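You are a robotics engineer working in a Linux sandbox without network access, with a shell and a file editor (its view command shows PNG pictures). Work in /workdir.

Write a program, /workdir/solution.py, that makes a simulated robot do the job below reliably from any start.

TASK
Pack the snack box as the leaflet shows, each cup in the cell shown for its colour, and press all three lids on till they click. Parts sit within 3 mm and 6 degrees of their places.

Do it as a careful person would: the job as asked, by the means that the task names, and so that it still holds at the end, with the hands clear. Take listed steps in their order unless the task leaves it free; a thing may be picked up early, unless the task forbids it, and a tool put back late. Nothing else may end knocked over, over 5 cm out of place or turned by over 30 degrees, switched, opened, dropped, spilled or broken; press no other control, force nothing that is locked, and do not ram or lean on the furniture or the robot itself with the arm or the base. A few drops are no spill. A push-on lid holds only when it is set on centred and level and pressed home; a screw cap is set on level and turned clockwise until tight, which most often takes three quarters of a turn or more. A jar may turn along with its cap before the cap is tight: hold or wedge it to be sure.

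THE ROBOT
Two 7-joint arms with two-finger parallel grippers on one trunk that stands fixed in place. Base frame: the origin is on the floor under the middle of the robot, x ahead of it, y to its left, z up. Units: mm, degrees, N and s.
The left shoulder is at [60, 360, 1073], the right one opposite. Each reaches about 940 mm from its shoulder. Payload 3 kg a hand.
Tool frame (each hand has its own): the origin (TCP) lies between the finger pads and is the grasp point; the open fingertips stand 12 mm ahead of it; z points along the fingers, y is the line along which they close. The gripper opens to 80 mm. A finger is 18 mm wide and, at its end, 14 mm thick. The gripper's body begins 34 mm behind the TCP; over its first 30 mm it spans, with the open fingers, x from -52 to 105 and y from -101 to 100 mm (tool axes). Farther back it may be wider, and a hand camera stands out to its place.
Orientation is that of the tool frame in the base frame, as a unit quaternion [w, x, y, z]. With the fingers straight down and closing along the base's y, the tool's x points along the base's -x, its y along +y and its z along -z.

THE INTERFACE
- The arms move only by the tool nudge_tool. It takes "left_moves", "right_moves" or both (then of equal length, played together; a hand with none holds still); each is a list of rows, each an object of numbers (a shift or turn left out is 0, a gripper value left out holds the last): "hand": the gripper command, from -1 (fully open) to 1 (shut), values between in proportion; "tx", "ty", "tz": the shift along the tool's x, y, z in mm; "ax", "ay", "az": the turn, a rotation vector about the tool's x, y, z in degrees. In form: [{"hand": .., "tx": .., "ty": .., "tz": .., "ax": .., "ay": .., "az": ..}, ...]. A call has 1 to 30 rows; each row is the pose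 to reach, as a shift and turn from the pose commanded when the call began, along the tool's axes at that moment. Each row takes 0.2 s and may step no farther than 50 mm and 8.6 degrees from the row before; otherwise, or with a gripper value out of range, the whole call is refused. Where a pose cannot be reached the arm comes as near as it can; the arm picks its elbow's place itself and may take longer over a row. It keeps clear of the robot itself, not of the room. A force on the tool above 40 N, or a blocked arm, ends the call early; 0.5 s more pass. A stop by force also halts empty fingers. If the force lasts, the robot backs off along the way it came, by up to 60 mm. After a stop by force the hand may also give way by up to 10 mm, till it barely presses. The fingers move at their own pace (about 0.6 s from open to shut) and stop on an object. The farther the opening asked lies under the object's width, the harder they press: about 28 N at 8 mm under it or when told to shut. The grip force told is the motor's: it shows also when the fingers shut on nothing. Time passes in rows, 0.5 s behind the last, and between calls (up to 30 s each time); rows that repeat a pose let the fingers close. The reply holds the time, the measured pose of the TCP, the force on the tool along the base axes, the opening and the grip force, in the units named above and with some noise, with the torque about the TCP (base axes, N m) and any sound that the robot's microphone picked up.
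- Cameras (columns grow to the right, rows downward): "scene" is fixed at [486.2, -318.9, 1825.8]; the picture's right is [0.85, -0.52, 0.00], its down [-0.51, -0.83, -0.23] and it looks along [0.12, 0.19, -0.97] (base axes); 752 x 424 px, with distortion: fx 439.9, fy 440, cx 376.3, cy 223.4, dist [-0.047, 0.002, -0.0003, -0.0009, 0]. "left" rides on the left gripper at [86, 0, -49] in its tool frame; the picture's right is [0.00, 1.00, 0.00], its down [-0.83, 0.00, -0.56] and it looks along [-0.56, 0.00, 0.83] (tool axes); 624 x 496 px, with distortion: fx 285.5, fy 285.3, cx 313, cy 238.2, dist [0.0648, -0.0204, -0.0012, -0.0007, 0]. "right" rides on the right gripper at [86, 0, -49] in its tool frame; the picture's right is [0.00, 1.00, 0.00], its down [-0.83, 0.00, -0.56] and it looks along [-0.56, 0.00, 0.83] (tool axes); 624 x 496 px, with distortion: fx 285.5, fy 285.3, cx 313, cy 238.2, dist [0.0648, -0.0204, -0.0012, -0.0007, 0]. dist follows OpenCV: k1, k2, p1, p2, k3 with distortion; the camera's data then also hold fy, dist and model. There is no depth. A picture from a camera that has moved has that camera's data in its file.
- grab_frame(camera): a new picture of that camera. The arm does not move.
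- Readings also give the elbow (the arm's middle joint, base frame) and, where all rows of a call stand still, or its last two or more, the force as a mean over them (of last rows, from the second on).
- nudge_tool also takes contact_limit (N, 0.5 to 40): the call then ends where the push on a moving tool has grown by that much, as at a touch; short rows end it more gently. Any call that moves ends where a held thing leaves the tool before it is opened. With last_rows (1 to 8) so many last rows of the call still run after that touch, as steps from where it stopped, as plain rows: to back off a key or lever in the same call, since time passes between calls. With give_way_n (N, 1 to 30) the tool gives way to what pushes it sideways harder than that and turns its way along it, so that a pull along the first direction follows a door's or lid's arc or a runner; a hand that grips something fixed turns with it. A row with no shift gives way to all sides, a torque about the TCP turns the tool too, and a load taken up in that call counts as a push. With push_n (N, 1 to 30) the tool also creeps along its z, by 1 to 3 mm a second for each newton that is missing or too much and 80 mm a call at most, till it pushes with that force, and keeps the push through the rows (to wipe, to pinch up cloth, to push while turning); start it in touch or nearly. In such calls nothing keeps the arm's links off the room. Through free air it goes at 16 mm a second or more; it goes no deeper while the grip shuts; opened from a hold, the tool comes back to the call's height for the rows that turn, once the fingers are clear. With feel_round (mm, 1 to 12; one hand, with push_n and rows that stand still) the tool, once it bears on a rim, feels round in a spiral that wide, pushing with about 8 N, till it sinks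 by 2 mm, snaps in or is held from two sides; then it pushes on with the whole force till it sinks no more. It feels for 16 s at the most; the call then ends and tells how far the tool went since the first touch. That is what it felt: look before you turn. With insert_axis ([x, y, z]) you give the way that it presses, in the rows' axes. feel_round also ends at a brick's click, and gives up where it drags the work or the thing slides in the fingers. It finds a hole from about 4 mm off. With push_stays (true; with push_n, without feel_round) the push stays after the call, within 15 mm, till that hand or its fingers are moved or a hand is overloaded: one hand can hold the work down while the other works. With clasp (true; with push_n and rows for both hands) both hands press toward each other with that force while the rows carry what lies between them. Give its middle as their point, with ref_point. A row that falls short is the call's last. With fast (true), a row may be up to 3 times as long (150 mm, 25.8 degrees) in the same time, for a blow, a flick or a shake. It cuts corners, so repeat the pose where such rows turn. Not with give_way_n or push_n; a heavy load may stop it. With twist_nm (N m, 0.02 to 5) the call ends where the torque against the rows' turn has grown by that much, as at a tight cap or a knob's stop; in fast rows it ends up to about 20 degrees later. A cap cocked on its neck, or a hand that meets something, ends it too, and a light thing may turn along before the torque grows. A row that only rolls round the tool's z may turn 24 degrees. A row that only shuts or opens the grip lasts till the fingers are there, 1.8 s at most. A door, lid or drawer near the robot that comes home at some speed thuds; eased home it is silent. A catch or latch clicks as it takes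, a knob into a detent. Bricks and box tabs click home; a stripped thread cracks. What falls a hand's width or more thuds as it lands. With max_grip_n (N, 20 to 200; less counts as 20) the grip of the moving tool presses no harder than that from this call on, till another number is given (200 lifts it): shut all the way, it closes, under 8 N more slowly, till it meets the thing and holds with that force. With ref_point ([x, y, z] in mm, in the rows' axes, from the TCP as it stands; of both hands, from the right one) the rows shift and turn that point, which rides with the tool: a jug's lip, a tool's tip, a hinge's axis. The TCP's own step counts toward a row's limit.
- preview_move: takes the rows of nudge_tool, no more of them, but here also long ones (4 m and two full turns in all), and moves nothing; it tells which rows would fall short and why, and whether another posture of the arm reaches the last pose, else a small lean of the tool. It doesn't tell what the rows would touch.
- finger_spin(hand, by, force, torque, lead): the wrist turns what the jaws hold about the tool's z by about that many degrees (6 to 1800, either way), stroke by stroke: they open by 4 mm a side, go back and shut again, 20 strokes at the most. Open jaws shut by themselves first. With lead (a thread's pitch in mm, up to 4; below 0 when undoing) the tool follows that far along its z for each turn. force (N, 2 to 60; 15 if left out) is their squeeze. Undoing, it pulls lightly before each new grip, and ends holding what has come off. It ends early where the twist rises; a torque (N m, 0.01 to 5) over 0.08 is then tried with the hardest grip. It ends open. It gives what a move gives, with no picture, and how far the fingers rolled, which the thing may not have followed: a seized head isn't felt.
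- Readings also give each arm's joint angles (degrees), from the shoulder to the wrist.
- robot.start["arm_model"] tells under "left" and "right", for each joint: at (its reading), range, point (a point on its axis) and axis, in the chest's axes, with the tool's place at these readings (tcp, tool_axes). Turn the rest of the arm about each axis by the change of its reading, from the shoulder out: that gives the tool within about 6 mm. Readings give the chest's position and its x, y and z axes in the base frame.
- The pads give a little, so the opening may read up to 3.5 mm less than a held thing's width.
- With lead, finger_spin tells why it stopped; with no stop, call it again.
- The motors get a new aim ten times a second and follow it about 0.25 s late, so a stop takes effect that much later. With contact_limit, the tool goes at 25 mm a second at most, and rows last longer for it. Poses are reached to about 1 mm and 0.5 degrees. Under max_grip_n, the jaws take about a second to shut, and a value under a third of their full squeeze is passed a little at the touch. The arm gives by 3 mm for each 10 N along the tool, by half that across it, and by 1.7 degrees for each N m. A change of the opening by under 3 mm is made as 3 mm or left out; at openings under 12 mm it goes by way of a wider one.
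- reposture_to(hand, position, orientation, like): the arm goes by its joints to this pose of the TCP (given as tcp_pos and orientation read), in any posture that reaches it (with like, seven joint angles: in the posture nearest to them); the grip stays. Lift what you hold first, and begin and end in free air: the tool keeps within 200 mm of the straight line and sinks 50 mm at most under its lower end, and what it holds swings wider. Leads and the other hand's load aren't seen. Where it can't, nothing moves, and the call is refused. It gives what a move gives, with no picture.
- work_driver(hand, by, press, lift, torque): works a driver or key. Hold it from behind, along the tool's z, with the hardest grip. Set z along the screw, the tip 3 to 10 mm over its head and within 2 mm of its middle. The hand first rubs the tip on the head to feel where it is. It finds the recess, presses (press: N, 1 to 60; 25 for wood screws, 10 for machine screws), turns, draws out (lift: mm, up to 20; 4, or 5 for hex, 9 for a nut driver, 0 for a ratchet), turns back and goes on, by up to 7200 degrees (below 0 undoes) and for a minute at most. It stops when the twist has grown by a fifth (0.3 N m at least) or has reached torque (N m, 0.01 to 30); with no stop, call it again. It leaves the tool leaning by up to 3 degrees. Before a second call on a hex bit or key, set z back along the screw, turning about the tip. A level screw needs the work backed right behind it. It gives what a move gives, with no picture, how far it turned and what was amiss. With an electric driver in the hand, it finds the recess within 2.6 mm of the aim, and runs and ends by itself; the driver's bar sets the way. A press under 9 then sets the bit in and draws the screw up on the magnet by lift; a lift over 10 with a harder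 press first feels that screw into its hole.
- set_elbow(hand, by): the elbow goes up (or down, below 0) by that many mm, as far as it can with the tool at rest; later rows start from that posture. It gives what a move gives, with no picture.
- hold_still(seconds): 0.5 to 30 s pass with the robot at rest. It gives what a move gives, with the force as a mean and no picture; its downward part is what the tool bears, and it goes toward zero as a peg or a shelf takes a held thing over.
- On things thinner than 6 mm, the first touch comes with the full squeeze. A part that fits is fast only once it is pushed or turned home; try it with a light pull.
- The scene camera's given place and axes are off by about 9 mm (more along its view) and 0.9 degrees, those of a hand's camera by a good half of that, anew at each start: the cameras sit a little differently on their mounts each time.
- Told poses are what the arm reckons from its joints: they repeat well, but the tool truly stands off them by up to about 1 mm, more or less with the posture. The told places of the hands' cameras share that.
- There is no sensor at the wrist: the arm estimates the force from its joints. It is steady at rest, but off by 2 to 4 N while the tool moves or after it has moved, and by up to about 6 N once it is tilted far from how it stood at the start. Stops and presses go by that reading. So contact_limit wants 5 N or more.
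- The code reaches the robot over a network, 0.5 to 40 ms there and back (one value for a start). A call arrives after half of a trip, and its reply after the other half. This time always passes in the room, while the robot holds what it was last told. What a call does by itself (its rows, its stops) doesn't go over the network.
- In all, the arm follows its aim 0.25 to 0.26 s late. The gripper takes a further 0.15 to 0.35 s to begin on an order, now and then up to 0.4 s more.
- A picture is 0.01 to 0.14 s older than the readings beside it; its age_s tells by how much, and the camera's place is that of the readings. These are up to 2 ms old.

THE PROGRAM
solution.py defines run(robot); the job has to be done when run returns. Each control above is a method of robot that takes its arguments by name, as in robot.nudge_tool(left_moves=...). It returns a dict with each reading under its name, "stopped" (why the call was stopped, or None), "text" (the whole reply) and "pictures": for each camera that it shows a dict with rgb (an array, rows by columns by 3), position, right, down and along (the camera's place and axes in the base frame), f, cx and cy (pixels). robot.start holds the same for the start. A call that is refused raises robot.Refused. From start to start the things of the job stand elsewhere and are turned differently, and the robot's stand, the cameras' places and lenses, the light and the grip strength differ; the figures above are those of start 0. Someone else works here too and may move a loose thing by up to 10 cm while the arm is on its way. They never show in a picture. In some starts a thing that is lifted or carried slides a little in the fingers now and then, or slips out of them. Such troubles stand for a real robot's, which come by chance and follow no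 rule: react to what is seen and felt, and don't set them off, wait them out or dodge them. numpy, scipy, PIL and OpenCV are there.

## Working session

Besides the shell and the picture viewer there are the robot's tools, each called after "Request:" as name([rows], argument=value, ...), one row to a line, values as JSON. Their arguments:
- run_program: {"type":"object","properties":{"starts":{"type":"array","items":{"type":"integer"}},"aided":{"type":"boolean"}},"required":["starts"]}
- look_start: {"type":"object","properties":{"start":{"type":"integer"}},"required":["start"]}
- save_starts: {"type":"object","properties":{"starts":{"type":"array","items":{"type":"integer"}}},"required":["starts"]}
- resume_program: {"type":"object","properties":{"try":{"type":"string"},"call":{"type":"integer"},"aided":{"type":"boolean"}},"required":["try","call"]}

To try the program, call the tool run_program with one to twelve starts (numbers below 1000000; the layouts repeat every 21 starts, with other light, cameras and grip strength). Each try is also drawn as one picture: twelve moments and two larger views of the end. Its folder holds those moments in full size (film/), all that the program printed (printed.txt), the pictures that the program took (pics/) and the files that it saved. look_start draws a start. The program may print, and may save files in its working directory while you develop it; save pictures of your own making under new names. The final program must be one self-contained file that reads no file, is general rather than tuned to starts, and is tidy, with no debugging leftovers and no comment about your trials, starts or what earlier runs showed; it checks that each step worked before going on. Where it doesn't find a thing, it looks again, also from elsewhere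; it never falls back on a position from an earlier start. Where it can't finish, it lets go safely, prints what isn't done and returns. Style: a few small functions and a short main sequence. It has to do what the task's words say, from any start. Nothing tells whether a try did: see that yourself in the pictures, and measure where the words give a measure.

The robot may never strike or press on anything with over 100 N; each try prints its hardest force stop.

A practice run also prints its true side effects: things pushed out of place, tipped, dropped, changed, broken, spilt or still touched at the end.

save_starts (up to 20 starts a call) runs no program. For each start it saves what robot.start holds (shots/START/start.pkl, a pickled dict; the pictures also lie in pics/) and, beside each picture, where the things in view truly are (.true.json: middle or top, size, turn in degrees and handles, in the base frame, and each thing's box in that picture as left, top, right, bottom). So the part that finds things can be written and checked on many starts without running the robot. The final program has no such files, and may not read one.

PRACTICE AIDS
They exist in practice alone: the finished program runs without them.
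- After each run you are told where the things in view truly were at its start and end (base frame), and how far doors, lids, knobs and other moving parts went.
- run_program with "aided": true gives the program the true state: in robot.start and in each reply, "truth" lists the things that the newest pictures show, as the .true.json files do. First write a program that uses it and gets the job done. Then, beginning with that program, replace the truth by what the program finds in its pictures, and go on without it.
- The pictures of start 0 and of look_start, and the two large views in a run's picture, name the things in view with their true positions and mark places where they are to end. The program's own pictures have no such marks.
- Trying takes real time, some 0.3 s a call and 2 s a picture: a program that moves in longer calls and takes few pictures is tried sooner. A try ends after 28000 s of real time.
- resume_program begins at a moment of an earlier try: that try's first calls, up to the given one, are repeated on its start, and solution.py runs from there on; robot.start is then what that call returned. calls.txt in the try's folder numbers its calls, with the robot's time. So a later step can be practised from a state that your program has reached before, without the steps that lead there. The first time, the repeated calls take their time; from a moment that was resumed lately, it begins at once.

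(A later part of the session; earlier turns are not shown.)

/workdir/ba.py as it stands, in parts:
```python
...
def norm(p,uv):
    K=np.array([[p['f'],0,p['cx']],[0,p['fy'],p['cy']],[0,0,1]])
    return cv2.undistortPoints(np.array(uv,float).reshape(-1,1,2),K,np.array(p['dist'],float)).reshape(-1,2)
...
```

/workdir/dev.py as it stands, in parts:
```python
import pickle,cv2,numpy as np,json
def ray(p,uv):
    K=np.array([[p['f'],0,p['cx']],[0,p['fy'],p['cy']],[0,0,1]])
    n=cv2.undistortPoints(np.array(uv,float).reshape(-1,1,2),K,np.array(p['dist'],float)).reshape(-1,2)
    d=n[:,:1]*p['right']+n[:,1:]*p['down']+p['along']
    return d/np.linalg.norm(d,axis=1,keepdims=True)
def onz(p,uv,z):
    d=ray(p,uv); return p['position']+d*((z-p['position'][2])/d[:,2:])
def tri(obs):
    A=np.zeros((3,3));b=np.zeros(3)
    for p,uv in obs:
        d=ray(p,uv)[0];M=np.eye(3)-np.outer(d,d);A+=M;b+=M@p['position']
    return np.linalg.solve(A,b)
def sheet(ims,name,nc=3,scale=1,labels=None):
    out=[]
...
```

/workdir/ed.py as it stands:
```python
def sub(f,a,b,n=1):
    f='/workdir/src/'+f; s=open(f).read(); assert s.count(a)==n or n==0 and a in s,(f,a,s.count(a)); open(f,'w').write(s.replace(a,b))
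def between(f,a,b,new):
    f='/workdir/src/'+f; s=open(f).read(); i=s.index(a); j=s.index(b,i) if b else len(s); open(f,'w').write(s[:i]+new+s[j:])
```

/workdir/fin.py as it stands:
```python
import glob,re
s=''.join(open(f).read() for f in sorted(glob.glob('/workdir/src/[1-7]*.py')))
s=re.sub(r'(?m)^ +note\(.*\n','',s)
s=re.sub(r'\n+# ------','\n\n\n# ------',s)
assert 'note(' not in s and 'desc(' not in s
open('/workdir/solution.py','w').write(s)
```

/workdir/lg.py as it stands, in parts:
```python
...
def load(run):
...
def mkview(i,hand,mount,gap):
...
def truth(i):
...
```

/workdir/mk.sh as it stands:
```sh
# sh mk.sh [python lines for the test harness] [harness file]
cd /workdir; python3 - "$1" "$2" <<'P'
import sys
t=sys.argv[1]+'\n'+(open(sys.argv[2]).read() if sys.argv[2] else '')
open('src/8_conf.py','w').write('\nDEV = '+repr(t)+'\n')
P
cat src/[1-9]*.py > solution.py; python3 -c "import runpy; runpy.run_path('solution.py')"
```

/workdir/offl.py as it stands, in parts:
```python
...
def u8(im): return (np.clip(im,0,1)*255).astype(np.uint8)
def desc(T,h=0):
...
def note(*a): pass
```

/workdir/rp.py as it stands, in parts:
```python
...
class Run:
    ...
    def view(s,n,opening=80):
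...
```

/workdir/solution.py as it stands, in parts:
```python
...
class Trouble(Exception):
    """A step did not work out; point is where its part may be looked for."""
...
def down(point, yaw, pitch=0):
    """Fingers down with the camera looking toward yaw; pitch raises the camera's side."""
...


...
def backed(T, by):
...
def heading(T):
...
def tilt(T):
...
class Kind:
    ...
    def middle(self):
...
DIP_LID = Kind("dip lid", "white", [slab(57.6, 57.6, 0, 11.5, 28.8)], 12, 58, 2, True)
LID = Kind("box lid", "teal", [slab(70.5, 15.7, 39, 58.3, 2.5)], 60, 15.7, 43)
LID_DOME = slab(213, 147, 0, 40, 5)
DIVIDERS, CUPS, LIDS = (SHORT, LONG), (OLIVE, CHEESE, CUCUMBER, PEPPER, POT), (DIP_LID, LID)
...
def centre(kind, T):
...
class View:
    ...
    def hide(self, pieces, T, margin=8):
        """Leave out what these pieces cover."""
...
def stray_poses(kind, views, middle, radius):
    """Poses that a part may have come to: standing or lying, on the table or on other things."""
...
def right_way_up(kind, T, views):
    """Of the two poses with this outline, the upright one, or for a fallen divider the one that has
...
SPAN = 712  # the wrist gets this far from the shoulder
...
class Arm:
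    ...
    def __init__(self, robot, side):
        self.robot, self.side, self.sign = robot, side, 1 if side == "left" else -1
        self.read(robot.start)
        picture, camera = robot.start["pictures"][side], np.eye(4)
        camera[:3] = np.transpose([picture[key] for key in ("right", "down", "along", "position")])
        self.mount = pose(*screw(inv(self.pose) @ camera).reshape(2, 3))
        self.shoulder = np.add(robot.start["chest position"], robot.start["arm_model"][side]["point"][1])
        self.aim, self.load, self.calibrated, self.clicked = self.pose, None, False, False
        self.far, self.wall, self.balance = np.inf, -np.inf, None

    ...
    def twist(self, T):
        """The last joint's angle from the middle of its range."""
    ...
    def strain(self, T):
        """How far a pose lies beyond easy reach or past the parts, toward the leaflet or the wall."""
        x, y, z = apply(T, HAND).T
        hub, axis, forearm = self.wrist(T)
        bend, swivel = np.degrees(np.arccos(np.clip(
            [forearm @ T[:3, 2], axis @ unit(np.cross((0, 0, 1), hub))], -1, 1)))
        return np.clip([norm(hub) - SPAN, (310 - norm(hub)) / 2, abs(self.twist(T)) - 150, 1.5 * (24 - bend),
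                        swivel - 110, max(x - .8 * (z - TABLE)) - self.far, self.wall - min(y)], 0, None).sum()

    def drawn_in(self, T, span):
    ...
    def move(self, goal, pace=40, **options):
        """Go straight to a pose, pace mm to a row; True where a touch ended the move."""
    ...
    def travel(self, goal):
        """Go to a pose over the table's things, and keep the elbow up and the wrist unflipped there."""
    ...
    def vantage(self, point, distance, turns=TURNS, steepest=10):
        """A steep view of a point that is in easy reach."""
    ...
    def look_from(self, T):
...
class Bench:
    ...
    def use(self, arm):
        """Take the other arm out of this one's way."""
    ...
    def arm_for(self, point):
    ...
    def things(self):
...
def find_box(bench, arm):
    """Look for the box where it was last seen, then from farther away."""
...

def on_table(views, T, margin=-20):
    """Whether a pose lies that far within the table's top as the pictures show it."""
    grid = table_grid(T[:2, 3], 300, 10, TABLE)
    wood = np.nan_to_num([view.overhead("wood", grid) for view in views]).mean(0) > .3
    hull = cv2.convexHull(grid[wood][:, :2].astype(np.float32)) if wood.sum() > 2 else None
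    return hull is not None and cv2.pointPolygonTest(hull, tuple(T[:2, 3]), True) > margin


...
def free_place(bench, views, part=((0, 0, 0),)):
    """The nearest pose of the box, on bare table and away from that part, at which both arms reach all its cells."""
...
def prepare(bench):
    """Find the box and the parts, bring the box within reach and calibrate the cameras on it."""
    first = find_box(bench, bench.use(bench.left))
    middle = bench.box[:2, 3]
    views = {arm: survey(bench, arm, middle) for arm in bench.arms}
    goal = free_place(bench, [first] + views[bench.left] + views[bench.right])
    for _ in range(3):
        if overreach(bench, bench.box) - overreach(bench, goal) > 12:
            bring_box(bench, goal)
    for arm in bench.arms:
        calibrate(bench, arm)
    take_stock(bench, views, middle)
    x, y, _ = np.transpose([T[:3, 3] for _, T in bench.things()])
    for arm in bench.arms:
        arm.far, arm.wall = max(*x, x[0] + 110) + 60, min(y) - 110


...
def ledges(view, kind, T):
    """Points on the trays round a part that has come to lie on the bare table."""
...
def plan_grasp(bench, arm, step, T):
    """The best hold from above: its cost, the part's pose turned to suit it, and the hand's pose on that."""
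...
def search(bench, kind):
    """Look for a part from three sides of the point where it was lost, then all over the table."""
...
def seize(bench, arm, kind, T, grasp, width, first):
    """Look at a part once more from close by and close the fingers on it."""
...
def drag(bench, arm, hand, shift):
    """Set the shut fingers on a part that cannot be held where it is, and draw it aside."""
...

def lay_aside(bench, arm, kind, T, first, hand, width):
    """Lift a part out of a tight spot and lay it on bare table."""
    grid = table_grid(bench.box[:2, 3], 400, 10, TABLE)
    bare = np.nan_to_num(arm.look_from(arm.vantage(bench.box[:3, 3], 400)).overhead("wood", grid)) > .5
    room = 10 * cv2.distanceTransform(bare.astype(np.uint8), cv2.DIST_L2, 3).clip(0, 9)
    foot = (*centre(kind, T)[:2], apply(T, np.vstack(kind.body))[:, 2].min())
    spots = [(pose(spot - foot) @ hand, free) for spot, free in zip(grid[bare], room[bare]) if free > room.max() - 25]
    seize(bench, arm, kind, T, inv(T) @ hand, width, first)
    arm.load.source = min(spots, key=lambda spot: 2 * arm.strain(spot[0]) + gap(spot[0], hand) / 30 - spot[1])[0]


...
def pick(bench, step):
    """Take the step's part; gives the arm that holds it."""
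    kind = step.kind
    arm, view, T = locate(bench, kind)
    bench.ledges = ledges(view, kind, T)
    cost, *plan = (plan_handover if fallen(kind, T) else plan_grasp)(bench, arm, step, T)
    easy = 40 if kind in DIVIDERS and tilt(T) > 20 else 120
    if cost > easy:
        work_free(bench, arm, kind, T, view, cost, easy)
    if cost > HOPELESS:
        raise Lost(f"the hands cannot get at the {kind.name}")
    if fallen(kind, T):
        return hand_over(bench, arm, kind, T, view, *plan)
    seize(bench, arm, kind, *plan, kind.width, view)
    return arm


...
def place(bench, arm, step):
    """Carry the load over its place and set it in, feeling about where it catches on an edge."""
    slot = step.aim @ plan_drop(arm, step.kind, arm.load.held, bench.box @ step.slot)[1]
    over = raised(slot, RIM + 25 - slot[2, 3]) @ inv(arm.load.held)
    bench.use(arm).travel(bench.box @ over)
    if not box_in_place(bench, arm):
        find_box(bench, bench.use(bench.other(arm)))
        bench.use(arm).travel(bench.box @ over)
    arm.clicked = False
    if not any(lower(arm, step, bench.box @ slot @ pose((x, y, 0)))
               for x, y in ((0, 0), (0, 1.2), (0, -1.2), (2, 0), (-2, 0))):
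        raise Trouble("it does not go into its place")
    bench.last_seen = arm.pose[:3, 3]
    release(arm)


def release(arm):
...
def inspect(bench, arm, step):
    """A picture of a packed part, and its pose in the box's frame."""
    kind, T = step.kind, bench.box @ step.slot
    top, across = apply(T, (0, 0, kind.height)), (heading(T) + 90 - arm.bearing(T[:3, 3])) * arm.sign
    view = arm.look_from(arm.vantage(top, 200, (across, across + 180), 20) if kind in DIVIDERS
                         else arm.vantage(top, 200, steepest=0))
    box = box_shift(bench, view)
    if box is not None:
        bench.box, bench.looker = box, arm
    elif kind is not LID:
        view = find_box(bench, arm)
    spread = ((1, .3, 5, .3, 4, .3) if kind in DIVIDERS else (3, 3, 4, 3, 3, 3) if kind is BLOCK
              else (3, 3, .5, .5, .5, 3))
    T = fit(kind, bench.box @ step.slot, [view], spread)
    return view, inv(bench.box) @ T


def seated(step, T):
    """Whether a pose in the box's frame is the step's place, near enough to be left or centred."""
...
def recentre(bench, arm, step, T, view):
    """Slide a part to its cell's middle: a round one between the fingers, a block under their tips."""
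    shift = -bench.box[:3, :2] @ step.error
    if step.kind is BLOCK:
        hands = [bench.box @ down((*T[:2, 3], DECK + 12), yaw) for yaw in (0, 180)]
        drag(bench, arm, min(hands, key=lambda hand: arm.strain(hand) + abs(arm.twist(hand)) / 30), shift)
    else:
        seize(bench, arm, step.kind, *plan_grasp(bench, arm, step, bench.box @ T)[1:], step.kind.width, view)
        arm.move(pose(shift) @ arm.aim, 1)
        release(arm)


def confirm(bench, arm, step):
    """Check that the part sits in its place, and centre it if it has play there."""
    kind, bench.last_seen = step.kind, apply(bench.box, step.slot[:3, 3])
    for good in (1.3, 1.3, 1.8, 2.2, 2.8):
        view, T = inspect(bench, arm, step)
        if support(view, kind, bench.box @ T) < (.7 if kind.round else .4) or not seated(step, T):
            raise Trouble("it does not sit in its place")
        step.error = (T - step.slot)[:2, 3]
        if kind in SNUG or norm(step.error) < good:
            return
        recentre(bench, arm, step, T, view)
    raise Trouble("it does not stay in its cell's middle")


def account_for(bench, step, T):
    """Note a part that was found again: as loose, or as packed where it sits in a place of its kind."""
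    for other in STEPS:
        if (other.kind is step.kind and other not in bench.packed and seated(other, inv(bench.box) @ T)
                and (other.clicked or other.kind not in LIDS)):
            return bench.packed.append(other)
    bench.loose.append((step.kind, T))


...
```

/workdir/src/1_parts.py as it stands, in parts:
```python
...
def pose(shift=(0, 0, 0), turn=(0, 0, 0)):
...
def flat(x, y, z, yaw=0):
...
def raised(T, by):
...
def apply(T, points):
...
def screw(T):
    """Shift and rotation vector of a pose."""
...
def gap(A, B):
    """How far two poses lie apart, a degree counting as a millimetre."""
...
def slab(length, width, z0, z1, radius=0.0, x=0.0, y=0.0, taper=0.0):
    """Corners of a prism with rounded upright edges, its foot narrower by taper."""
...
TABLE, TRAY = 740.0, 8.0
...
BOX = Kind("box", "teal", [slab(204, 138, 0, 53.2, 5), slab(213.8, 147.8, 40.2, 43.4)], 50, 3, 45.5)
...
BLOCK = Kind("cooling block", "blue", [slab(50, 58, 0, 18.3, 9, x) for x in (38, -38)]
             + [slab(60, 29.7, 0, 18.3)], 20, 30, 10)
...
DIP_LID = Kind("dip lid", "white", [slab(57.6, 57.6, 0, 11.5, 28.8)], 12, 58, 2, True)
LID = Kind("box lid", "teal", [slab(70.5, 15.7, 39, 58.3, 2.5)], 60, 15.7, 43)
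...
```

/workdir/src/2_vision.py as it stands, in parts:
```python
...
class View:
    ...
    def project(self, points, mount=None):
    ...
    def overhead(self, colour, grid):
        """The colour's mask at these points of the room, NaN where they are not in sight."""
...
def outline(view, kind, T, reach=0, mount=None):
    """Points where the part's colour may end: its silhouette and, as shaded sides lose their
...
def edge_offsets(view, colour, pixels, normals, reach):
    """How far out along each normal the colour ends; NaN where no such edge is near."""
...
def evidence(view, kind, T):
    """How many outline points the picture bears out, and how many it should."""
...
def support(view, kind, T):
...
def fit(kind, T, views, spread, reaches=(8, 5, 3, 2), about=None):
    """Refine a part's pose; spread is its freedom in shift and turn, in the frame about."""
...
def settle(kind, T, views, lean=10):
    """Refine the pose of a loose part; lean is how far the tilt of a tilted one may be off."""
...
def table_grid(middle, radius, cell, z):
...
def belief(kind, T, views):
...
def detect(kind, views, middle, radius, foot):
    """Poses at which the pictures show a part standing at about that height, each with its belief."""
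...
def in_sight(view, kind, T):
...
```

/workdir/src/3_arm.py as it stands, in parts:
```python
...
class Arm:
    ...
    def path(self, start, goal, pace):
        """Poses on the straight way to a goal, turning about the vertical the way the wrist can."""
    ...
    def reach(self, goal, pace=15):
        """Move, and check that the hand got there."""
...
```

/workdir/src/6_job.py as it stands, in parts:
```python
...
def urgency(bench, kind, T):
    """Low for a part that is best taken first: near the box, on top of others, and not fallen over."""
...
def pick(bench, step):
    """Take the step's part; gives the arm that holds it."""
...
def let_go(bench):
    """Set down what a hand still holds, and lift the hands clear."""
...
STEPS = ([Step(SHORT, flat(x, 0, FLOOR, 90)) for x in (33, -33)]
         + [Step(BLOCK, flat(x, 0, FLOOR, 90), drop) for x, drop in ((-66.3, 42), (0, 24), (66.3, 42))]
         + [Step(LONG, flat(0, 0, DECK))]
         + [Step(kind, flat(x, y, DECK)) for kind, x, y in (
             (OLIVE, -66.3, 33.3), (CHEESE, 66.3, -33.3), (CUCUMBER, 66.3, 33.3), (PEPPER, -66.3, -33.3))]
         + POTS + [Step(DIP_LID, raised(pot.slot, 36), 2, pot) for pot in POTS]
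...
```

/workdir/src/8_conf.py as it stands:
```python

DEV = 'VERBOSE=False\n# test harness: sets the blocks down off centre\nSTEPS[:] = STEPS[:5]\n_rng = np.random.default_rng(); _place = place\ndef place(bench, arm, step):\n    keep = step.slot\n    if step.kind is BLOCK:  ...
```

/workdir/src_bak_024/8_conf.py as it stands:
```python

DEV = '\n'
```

```bash
cd /workdir && cat > t34.py <<'E'
from lg import *
import os
from scipy.optimize import least_squares
data=[]
for d in sorted(glob.glob('runs/02[2-4]*')):
    if not os.path.exists(d+'/log.pkl'): continue
    start,LOG,NOTES=load(os.path.basename(d))
    import lg
    for what,name,T,vs in NOTES:
        if name=='box lid' and what in('stray','pick'):
            t=[t for t in truth(vs[-1][0]) if t['name']=='snack box lid']
            if not t or t[0]['tilt']>0 or abs(t[0]['centre'][2]-778)>.6: continue
            P=flat(*t[0]['centre'][:2],748,t[0]['yaw']); V=[mkview(*v) for v in vs]
            if min(support(v,LID,T) for v in V)<.4: continue
            data.append((P,V,what))
print(len(data)); pickle.dump(data,open('tmp/lid.pkl','wb'))
E
python3 t34.py; cat > t35.py <<'E'
from offl import *
from scipy.optimize import least_squares
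data=pickle.load(open('tmp/lid.pkl','rb'))
# contour of the teal mask round the handle
obs=[]
for k,(P,V,what) in enumerate(data):
    for v in V:
        pts,pix,nor,outer=outline(v,LID,P)
        off=edge_offsets(v,'teal',pix[outer],nor[outer],6); ok=np.isfinite(off)
        obs.append((k,v,(pix[outer]+off[:,None]*nor[outer])[ok]))
def piece(p): return slab(p[0],p[1],p[2],p[3],2.5,taper=p[4])
def res(x):
    pc=piece(x[:5]); out=[]
    for k,v,e in obs:
        T=flat(*x[5+3*k:7+3*k],0)@data[k][0]@flat(0,0,0,x[7+3*k])
        h=cv2.convexHull(v.project(apply(T,pc)).astype(np.float32),returnPoints=False)[:,0]; a=v.project(apply(T,pc))[h]; b=np.roll(a,-1,0)
        n=(b-a)[:,::-1]*[1,-1]/(norm(b-a,axis=1)[:,None]+1e-9); out.append((e@n.T-(n*a).sum(1)).max(1))
    return np.concatenate(out+[x[5:]*3])
from scipy.sparse import lil_matrix
x0=np.r_[70.5,15.7,39,58.3,0,np.zeros(3*len(data))]
S=lil_matrix((len(res(x0)),len(x0))); S[:,:5]=1; i=0
for k,v,e in obs: S[i:i+len(e),5+3*k:8+3*k]=1; i+=len(e)
for j in range(3*len(data)): S[i+j,5+j]=1
print(np.sqrt(np.mean(res(x0)**2)))
r=least_squares(res,x0,jac_sparsity=S,loss='soft_l1',max_nfev=40); print(r.x[:5],np.sqrt(np.mean(r.fun**2)),r.x[5:].reshape(-1,3).mean(0),r.x[5:].reshape(-1,3).std(0))
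E
python3 t35.py
```

```text
20
1.5389225892640277
[68.65 14.94 38.75 58.11  0.3 ] 0.5493928197755206 [-0.15  0.88  0.05] [0.52 0.42 0.3 ]
```

```bash
cd /workdir && cat > t36.py <<'E'
from rp import *
data=pickle.load(open('tmp/lid.pkl','rb'))
old=LID.pieces[0]
for pc in (old,slab(68.7,15,39,58.1,2.5),slab(68.7,14.8,41,58.1,2.5)):
    LID.pieces[0]=pc; S=[];E=[]
    for P,V,what in data:
        T=settle(LID,P,V[:1],.5); S.append(support(V[0],LID,T))
        if what=='pick': T=settle(LID,T,V,1); E.append(screw(inv(P)@T)[[0,1,2,5]]*[np.sign(P[1,0]),np.sign(P[1,0]),1,1]); S+=[support(v,LID,T) for v in V]
    print(np.sort(S)[:10],np.mean(E,0),np.std(E,0))
    o=[]
    for run,lid,ns in (('028_start41',(675,305,748,90),(493,504)),('029_start75',(593,307,748,90),(471,482)),('029_start78',(734,356,748,94),(505,517)),('029_start82',(836,336,748,88),(515,526,539))):
        r=Run(run)
        for n in ns:
            v=r.view(n); T=settle(LID,flat(*lid),[v],.5); o.append(support(v,LID,T))
    print(np.array(o))
    # a lid slid along its handle
    o=[]
    for P,V,what in data[:8]:
        o.append([support(V[0],LID,T:=settle(LID,P@pose((d,0,0)),V[:1],.5))*(gap(T,P)>4) for d in (10,15,20,25,30,40)])
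    print(np.array(o).max(0))
E
python3 t36.py
```

```text
[0.59 0.6  0.72 0.76 0.77 0.79 0.81 0.81 0.87 0.88] [-0.42  0.03 -1.23  0.1 ] [0.45 0.48 0.13 0.37]
[0.52 0.88 0.74 1.   0.47 0.62 0.98 0.81 0.67]
[0.   0.48 0.81 0.74 0.92 0.78]
[0.98 0.98 0.99 0.99 0.99 0.99 1.   1.   1.   1.  ] [ 0.73  0.06 -0.04  0.07] [0.46 0.48 0.21 0.34]
[0.86 1.   1.   1.   0.51 0.89 0.92 0.93 1.  ]
[0.   0.   1.   0.89 0.81 0.74]
[0.99 1.   1.   1.   1.   1.   1.   1.   1.   1.  ] [1.27 0.05 0.14 0.06] [0.48 0.48 0.2  0.36]
[1.   1.   1.   1.   0.6  0.91 0.94 0.97 0.97]
[0.   0.   1.   0.94 0.84 0.75]
```

```bash
cd /workdir && cat >> t30.py <<'E'
for sh,T in f:
    if norm((inv(box)@T)[:2,3]-(66,0))<15: print('real',round(sh,2),desc(inv(box)@T),[round(float(support(v,BLOCK,T)),2) for v in vs])
b2=fit(BOX,box,vs,(3,3,0,0,0,1)); print(desc(b2))
T=fit(BLOCK,b2@STEPS[4].slot,vs,(3,3,4,3,3,3)); print(desc(inv(b2)@T),belief(BLOCK,T,vs),[support(v,BLOCK,T) for v in vs])
print([(evidence(v,BLOCK,f[0][1]),in_sight(v,BLOCK,f[0][1])) for v in vs])
E
python3 t30.py | tail -8; sed -n 1,75p src/6_job.py
```

```text
0.91 (-41.8,-54.4,17.7) y-89.6 t90.0 [-54.4  108.09  13.71  72.54 -66.96 -72.1 ] False
0.91 (-24.4,-54.3,16.0) y-89.4 t90.0 [-54.28  90.7   11.99  69.57 -68.84 -68.84] False
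0.9 (-41.4,-54.3,18.8) y-82.8 t90.0 [-54.3  107.74  14.85  69.58 -68.81 -68.82] False
real 0.44 (77.4,-4.7,70.8) y90.3 t65.8 [0.42, 0.26, 0.52]
real 0.4 (72.4,-8.2,48.1) y90.5 t72.2 [0.36, 0.13, 0.19]
(644.1,-26.2,740.0) y-55.8 t0.0
(68.9,-0.7,1.1) y89.6 t1.1 0.8600765570039313 [np.float64(0.7444444444444445), np.float64(0.8833333333333333), np.float64(0.88268156424581)]
[((np.int64(93), np.int64(93)), np.True_), ((np.int64(81), np.int64(93)), np.True_), ((np.int64(43), np.int64(48)), np.False_)]

# ---------------------------------------------------------------- finding and picking

@dataclass
class Load:
    """A part in the fingers: its pose in the tool frame, and the hand's pose that puts it back."""
    kind: Kind
    width: float
    held: np.ndarray
    source: np.ndarray


@dataclass(eq=False)
class Step:
    """A part, its place in the box's frame, and from how far above that it is let go."""
    kind: Kind
    slot: np.ndarray
    drop: float = 1
    pot: "Step" = None
    clicked: bool = False
    error: tuple = (0, 0)

    @property
    def aim(self):
        """Where the part is taken: a dip lid goes to its pot as that was last seen."""
        return pose((*self.pot.error, 0)) @ self.slot if self.pot else self.slot


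def strays(bench, kind, views, middle, radius):
    """Poses of parts of this kind that are not yet accounted for, each with how likely it is the lost one."""
    for view, (other, T) in product(views, bench.things()[1:]):
        if other.colour == kind.colour:
            view.hide(other.body, T, 9)
    note("search", kind, flat(*middle[:2], TABLE), views)
    return [(belief(kind, T, views) - norm(centre(kind, T) - bench.last_seen) / 2500
             - max(0, centre(kind, T)[0] - bench.left.far + 60) / 120, right_way_up(kind, T, views))
            for T in stray_poses(kind, views, middle, radius)
            if -4 < centre(kind, T)[2] - TABLE < 110 and on_table(views, T)]


def search(bench, kind):
    """Look for a part from three sides of the point where it was lost, then all over the table."""
    point, middle = bench.last_seen, bench.box[:2, 3]
    arm = bench.arm_for(point)
    views = [arm.look_from(arm.vantage(np.array([*point[:2], TABLE + 20]), 280, [turn], 15))
             for turn in (50, 0, -60)]
    found = strays(bench, kind, views, point, 250)
    for arm in (arm, bench.other(arm)):
        if all(item[0] < .72 for item in found):
            found += strays(bench, kind, survey(bench, arm, middle), middle + (30, 250 * arm.sign), 380)
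    share, T = max(found, key=lambda item: item[0], default=(0, None))
    if share > .6:
        note("stray", kind, T, views)
        return T
    others = [item for item in bench.loose if item[0].colour != kind.colour]
    if len(others) == len(bench.loose):
        raise Lost(f"the {kind.name} is not to be seen")
    bench.loose = others
    raise Trouble("it may lie on a part of its own colour")


def urgency(bench, kind, T):
    """Low for a part that is best taken first: near the box, on top of others, and not fallen over."""
    return norm(T[:2, 3] - bench.box[:2, 3]) - 10 * centre(kind, T)[2] + 450 * fallen(kind, T)


def locate(bench, kind):
    """The arm that is to fetch a part of this kind, its view of it and the part's pose."""
    known = [n for n, (other, _) in enumerate(bench.loose) if other is kind]
    if not known:
        raise Trouble("it has not been found yet", bench.box[:3, 3])
    _, guess = bench.loose.pop(min(known, key=lambda n: urgency(bench, *bench.loose[n])))
    bench.last_seen = centre(kind, guess)
    arm = bench.arm_for(bench.last_seen)
    if bench.looker is not arm:
```

```bash
cd /workdir && cp -r src src_bak_028 && cat > t37.py <<'E'
from rp import *
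import re
def leaflet(box, views):
    grid = table_grid(box[:2, 3] + (500, 0), 420, 10, TABLE)
    wood, white = (np.nan_to_num([view.overhead(colour, grid) for view in views]).max(0) > .5 for colour in ("wood", "white"))
    paper = cv2.morphologyEx(np.uint8(white & ~wood), cv2.MORPH_CLOSE, np.ones((3, 3)))
    paper = cv2.morphologyEx(paper, cv2.MORPH_OPEN, np.ones((9,9)),borderValue=0)
    return grid,wood,white,paper
runs=sorted(glob.glob('runs/029*')+glob.glob('runs/028_start41')+glob.glob('runs/026_start6[3-9]')+glob.glob('runs/026_start7*'))
ims=[];L=[]
for d in runs:
    r=Run(os.path.basename(d)); vs=[r.view(n) for n in r.names[:9]]
    box=detect(BOX,vs[:1],(650,0),350,TABLE)[0][1]
    grid,wood,white,paper=leaflet(box,vs)
    ims.append(u8(np.dstack([wood*.6,white*.7,paper*1.]).transpose(1,0,2)[::-1,::-1])); L.append(d[-2:])
    p=grid[paper>0]; print(d[-2:],box[:2,3].round(),len(p) and (p.min(0)[:2].round(),p.max(0)[:2].round()))
sheet(ims,'a.jpg',6,3.5,labels=L)
E
python3 t37.py
```

```text
63 [692. -23.] (array([ 772., -283.]), array([1132.,   77.]))
64 [656.  -5.] (array([ 866., -185.]), array([1086.,  225.]))
65 [661.  82.] (array([ 891., -158.]), array([1111.,  242.]))
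66 [607.  58.] (array([ 777., -112.]), array([1067.,  288.]))
67 [634.  77.] (array([ 714., -203.]), array([1074.,  317.]))
68 [721. 105.] (array([ 971., -185.]), array([1311.,  175.]))
69 [804. -53.] (array([1004., -473.]), array([1664.,  167.]))
70 [734. -66.] (array([984., -66.]), array([1304.,  274.]))
71 [716.  13.] (array([936., -77.]), array([1176.,  173.]))
41 [686.  13.] (array([836., -67.]), array([1136.,  303.]))
72 [673. -33.] (array([ 893., -153.]), array([1093.,  227.]))
73 [675.  65.] (array([ 865., -115.]), array([1135.,  285.]))
74 [704.  61.] (array([ 924., -159.]), array([1184.,  241.]))
75 [517.   6.] (array([ 737., -184.]), array([1017.,  196.]))
76 [718. -62.] (array([988., -72.]), array([1298.,  238.]))
77 [678.  59.] (array([ 968., -121.]), array([1178.,  289.]))
78 [687.  83.] (array([ 887., -207.]), array([1197.,  193.]))
79 [627.  18.] (array([ 877., -222.]), array([1047.,   38.]))
80 [768.  30.] (array([ 938., -390.]), array([1478.,  310.]))
81 [475.  -3.] (array([ 735., -273.]), array([1005.,  137.]))
82 [811.  60.] (array([ 981., -360.]), array([1721.,  350.]))
84 [680. -24.] (array([ 780., -284.]), array([1120.,  186.]))
```

View /workdir/tmp/a.jpg

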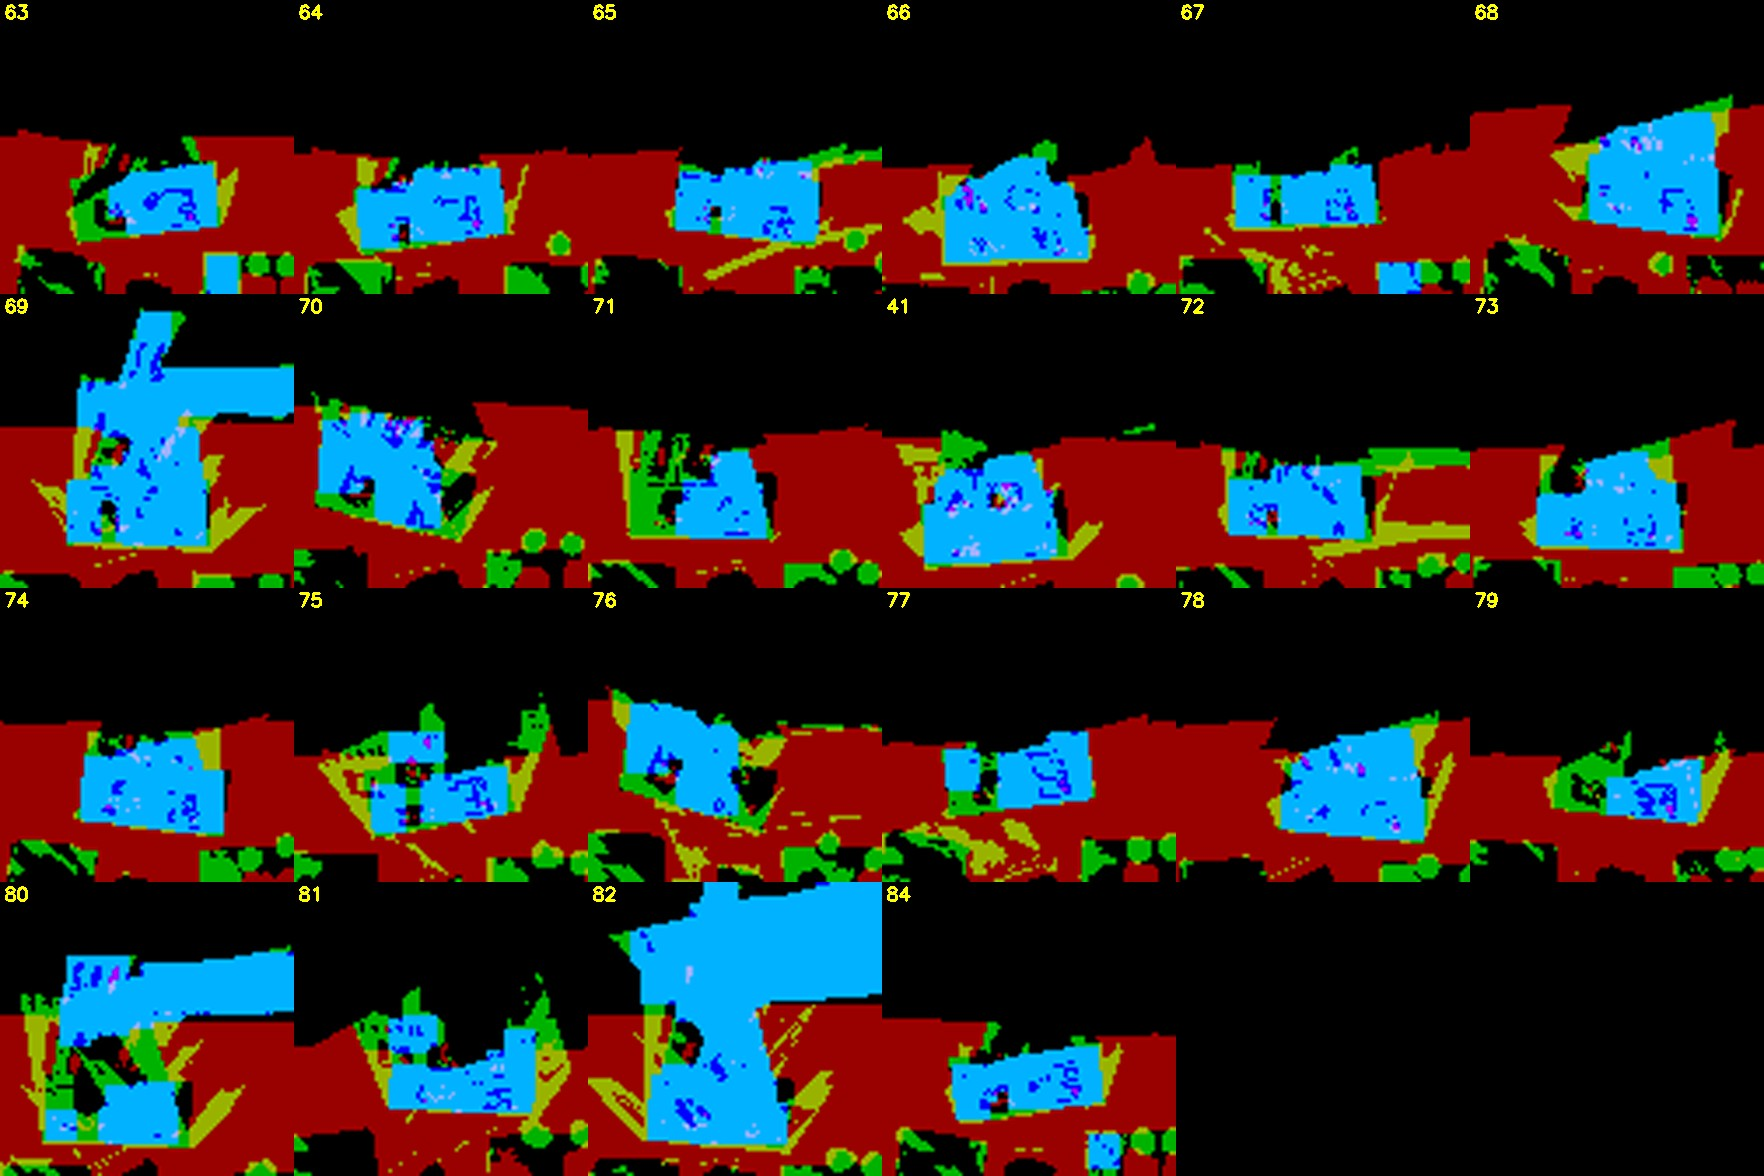

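```bash
cd /workdir && cat > tmp/e.py <<'E'
import sys; sys.path.insert(0,'/workdir')
from ed import *
import glob
f=lambda n: glob.glob(f'/workdir/src/{n}_*')[0].split('/')[-1]
sub(f(1),"slab(70.5, 15.7, 39, 58.3, 2.5)","slab(68.7, 15, 40, 58.1, 2.5)")
sub(f(3),"self.far, self.wall, self.balance = np.inf, -np.inf, None","self.far, self.leaflet, self.wall, self.balance = np.inf, (0, 0), -np.inf, None")
sub(f(3),'''"""How far a pose lies beyond easy reach or past the parts, toward the leaflet or the wall."""''','''"""How far a pose lies beyond easy reach, or toward the leaflet or the wall."""''')
sub(f(3),'''        return np.clip([norm(hub) - SPAN, (310 - norm(hub)) / 2, abs(self.twist(T)) - 150, 1.5 * (24 - bend),
                        swivel - 110, max(x - .8 * (z - TABLE)) - self.far, self.wall - min(y)], 0, None).sum()
''','''        paper = min(max(x - .8 * (z - TABLE)) - self.far, max(y) + 35 - self.leaflet[0], self.leaflet[1] + 35 - min(y))
        return np.clip([norm(hub) - SPAN, (310 - norm(hub)) / 2, abs(self.twist(T)) - 150, 1.5 * (24 - bend),
                        swivel - 110, paper, self.wall - min(y)], 0, None).sum()
''')
sub(f(4),'''def on_table(views''','''def set_bounds(bench, views):
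    """Tell the arms where the parts end, and across what width the leaflet stands behind them."""
    x, y, _ = np.transpose([T[:3, 3] for _, T in bench.things()])
    far = max(*x, x[0] + 110) + 60
    strip = table_grid((far + 440, y[0]), 420, 10, TABLE)[:, :12]
    bare = np.nan_to_num([view.overhead("wood", strip) for view in views]).max(0) > .5
    covered = [y[0], *strip[bare.mean(1) < .75, 0, 1]]
    for arm in bench.arms:
        arm.far, arm.leaflet, arm.wall = far, (min(covered), max(covered)), min(y) - 110


def on_table(views''')
sub(f(4),'''    goal = free_place(bench, [first] + views[bench.left] + views[bench.right])
''','''    all_views = [first] + views[bench.left] + views[bench.right]
    goal = free_place(bench, all_views)
''')
sub(f(4),'''    x, y, _ = np.transpose([T[:3, 3] for _, T in bench.things()])
    for arm in bench.arms:
        arm.far, arm.wall = max(*x, x[0] + 110) + 60, min(y) - 110
''','''    set_bounds(bench, all_views)
''')
between(f(6),"def strays(","def search(",'''def vacant(bench, kind):
    """The steps for this kind of part that are not done yet."""
    return [step for step in STEPS if step.kind is kind and step not in bench.packed]


def fit_in_place(bench, step, views):
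    """The pose of a part that is taken to be in its place."""
    spread = ((1, .3, 5, .3, 4, .3) if step.kind in DIVIDERS else (3, 3, 4, 3, 3, 3) if step.kind is BLOCK
              else (3, 3, .5, .5, .5, 3))
    return fit(step.kind, bench.box @ step.slot, views, spread)


def doubt(bench, kind, T):
    """What speaks against a find: it is far from where the part was lost, on the leaflet, or a block on its side."""
    x, y, _ = point = centre(kind, T)
    on_leaflet = bench.left.leaflet[0] - 20 < y < bench.left.leaflet[1] + 20
    return (norm(point - bench.last_seen) / 2500 + max(0, x - bench.left.far + (60 if on_leaflet else -60)) / 120
            + (kind is BLOCK) * abs(T[2, 1]) / 5)


def strays(bench, kind, views, middle, radius):
    """Poses of parts of this kind that are not yet accounted for, each with how likely it is the lost one."""
    for view, (other, T) in product(views, bench.things()[1:]):
        if other.colour == kind.colour:
            view.hide(other.body, T, 9)
    note("search", kind, flat(*middle[:2], TABLE), views)
    poses = [fit_in_place(bench, step, views) for step in vacant(bench, kind)]
    return [(belief(kind, T, views) - doubt(bench, kind, T), right_way_up(kind, T, views))
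            for T in [*poses, *stray_poses(kind, views, middle, radius)]
            if -4 < centre(kind, T)[2] - TABLE < 110 and on_table(views, T)]


''')
sub(f(6),'''    arm = bench.arm_for(point)
    views = [arm.look_from(arm.vantage(np.array''','''    arm = bench.arm_for(point)
    if kind is not LID:
        find_box(bench, arm)
    views = [arm.look_from(arm.vantage(np.array''')
sub(f(6),'''    spread = ((1, .3, 5, .3, 4, .3) if kind in DIVIDERS else (3, 3, 4, 3, 3, 3) if kind is BLOCK
              else (3, 3, .5, .5, .5, 3))
    T = fit(kind, bench.box @ step.slot, [view], spread)
''','''    T = fit_in_place(bench, step, [view])
''')
sub(f(6),'''    for other in STEPS:
        if (other.kind is step.kind and other not in bench.packed and seated(other, inv(bench.box) @ T)
                and (other.clicked or other.kind not in LIDS)):
''','''    for other in vacant(bench, step.kind):
        if seated(other, inv(bench.box) @ T) and (other.clicked or other.kind not in LIDS):
''')
sub(f(6),'''        find_box(bench, bench.use(bench.other(arm)))
        bench.use(arm).travel(bench.box @ over)
''','''        known = bench.box
        find_box(bench, bench.use(bench.other(arm)))
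        if gap(bench.box, known) < 4:  # the two arms reckon a little differently
            bench.box = known
        bench.use(arm).travel(bench.box @ over)
''')
sub(f(6),'''def lay_aside(''','''def slide_block(bench, arm, T, slot):
    """Draw a block to its place under the fingertips; one that has caught on an edge, by its high end."""
    end = np.sign(T[2, 0]) * (tilt(T) > 5)
    shift = slot[:3, 3] + 60 * end * np.sign(slot[:3, 0] @ T[:3, 0]) * slot[:3, 0] - apply(T, (63 * end, 0, 0))
    hands = [backed(down(apply(T, (40 * end, 0, BLOCK.height)), heading(slot) + yaw), 12) for yaw in (90, 270)]
    drag(bench, arm, min(hands, key=lambda hand: arm.strain(hand) + abs(arm.twist(hand)) / 30), shift * (1, 1, 0))


def lay_aside(''')
sub(f(6),'''    bench.ledges = ledges(view, kind, T)
''','''    for slot in [bench.box @ other.slot for other in vacant(bench, BLOCK) if kind is BLOCK]:
        if norm((T - slot)[:2, 3]) < 20 and T[2, 3] - slot[2, 3] < 36 and abs(slot[:3, 0] @ T[:3, 0]) > .8:
            slide_block(bench, arm, T, slot)
            raise Trouble("it had caught on its cell's edge")
    bench.ledges = ledges(view, kind, T)
''')
between(f(6),"    shift = -bench.box[:3, :2] @ step.error","def confirm(",'''    if step.kind is BLOCK:
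        slide_block(bench, arm, bench.box @ T, bench.box @ step.slot)
    else:
        seize(bench, arm, step.kind, *plan_grasp(bench, arm, step, bench.box @ T)[1:], step.kind.width, view)
        arm.move(pose(-bench.box[:3, :2] @ step.error) @ arm.aim, 1)
        release(arm)


''')
E
python3 tmp/e.py && python3 fin.py && awk 'length>120' solution.py; python3 -c "import runpy; runpy.run_path('solution.py')"; diff solution_028.py solution.py | wc -l; grep -n "def drag" -A12 solution.py
```

```text
116
1165:def drag(bench, arm, hand, shift):
1166-    """Set the shut fingers on a part that cannot be held where it is, and draw it aside."""
1167-    bench.dragged.append((bench.last_seen, shift))
1168-    arm.travel(raised(hand, 55))
1169-    arm.grip(0)
1170-    arm.move(raised(hand, -10), 3, contact_limit=6)
1171-    arm.move(raised(arm.aim, -2.5))
1172-    arm.move(pose(shift) @ arm.aim, 5, push_n=5, contact_limit=22)
1173-    arm.move(raised(arm.aim, 50), 15)
1174-
1175-
1176-def slide_block(bench, arm, T, slot):
1177-    """Draw a block to its place under the fingertips; one that has caught on an edge, by its high end."""
```

```bash
cd /workdir && cat > hang.txt <<'E'
# test harness: blocks are let go askew over their cells; a dip lid is carried away behind the program's back
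_rng = np.random.default_rng(); _lower, _pack, _done = lower, pack, set()
def lower(arm, step, slot):
    if step.kind is not BLOCK or step in _done: return _lower(arm, step, slot)
    _done.add(step); s = lambda: _rng.choice([-1, 1])
    off = pose((s() * _rng.uniform(4, 7), 0, 51)) if _rng.random() < .4 else pose((0, s() * 1.7, 51), (0, 0, s() * 2))
    print("TEST askew", screw(off))
    arm.reach(raised(slot @ off, 15) @ inv(arm.load.held)); arm.move(slot @ off @ inv(arm.load.held), 3, contact_limit=7)
    return True
def pack(bench, step):
    if step.kind is DIP_LID and 'lid' not in _done:
        _done.add('lid')
        old = min((T for k, T in bench.loose if k is DIP_LID), key=lambda T: urgency(bench, DIP_LID, T))
        arm = pick(bench, step)
        to = np.array([min(old[0, 3] + 100, 880), min(old[1, 3], arm.leaflet[0] - 50), TABLE])
        print("TEST moved", old[:3, 3], to, arm.far, arm.leaflet)
        arm.load.source = pose(to - old[:3, 3]) @ arm.load.source
        let_go(bench); bench.loose.append((DIP_LID, old))
    _pack(bench, step)
E
sh mk.sh "VERBOSE=False" hang.txt
```

```text
(no output)
```

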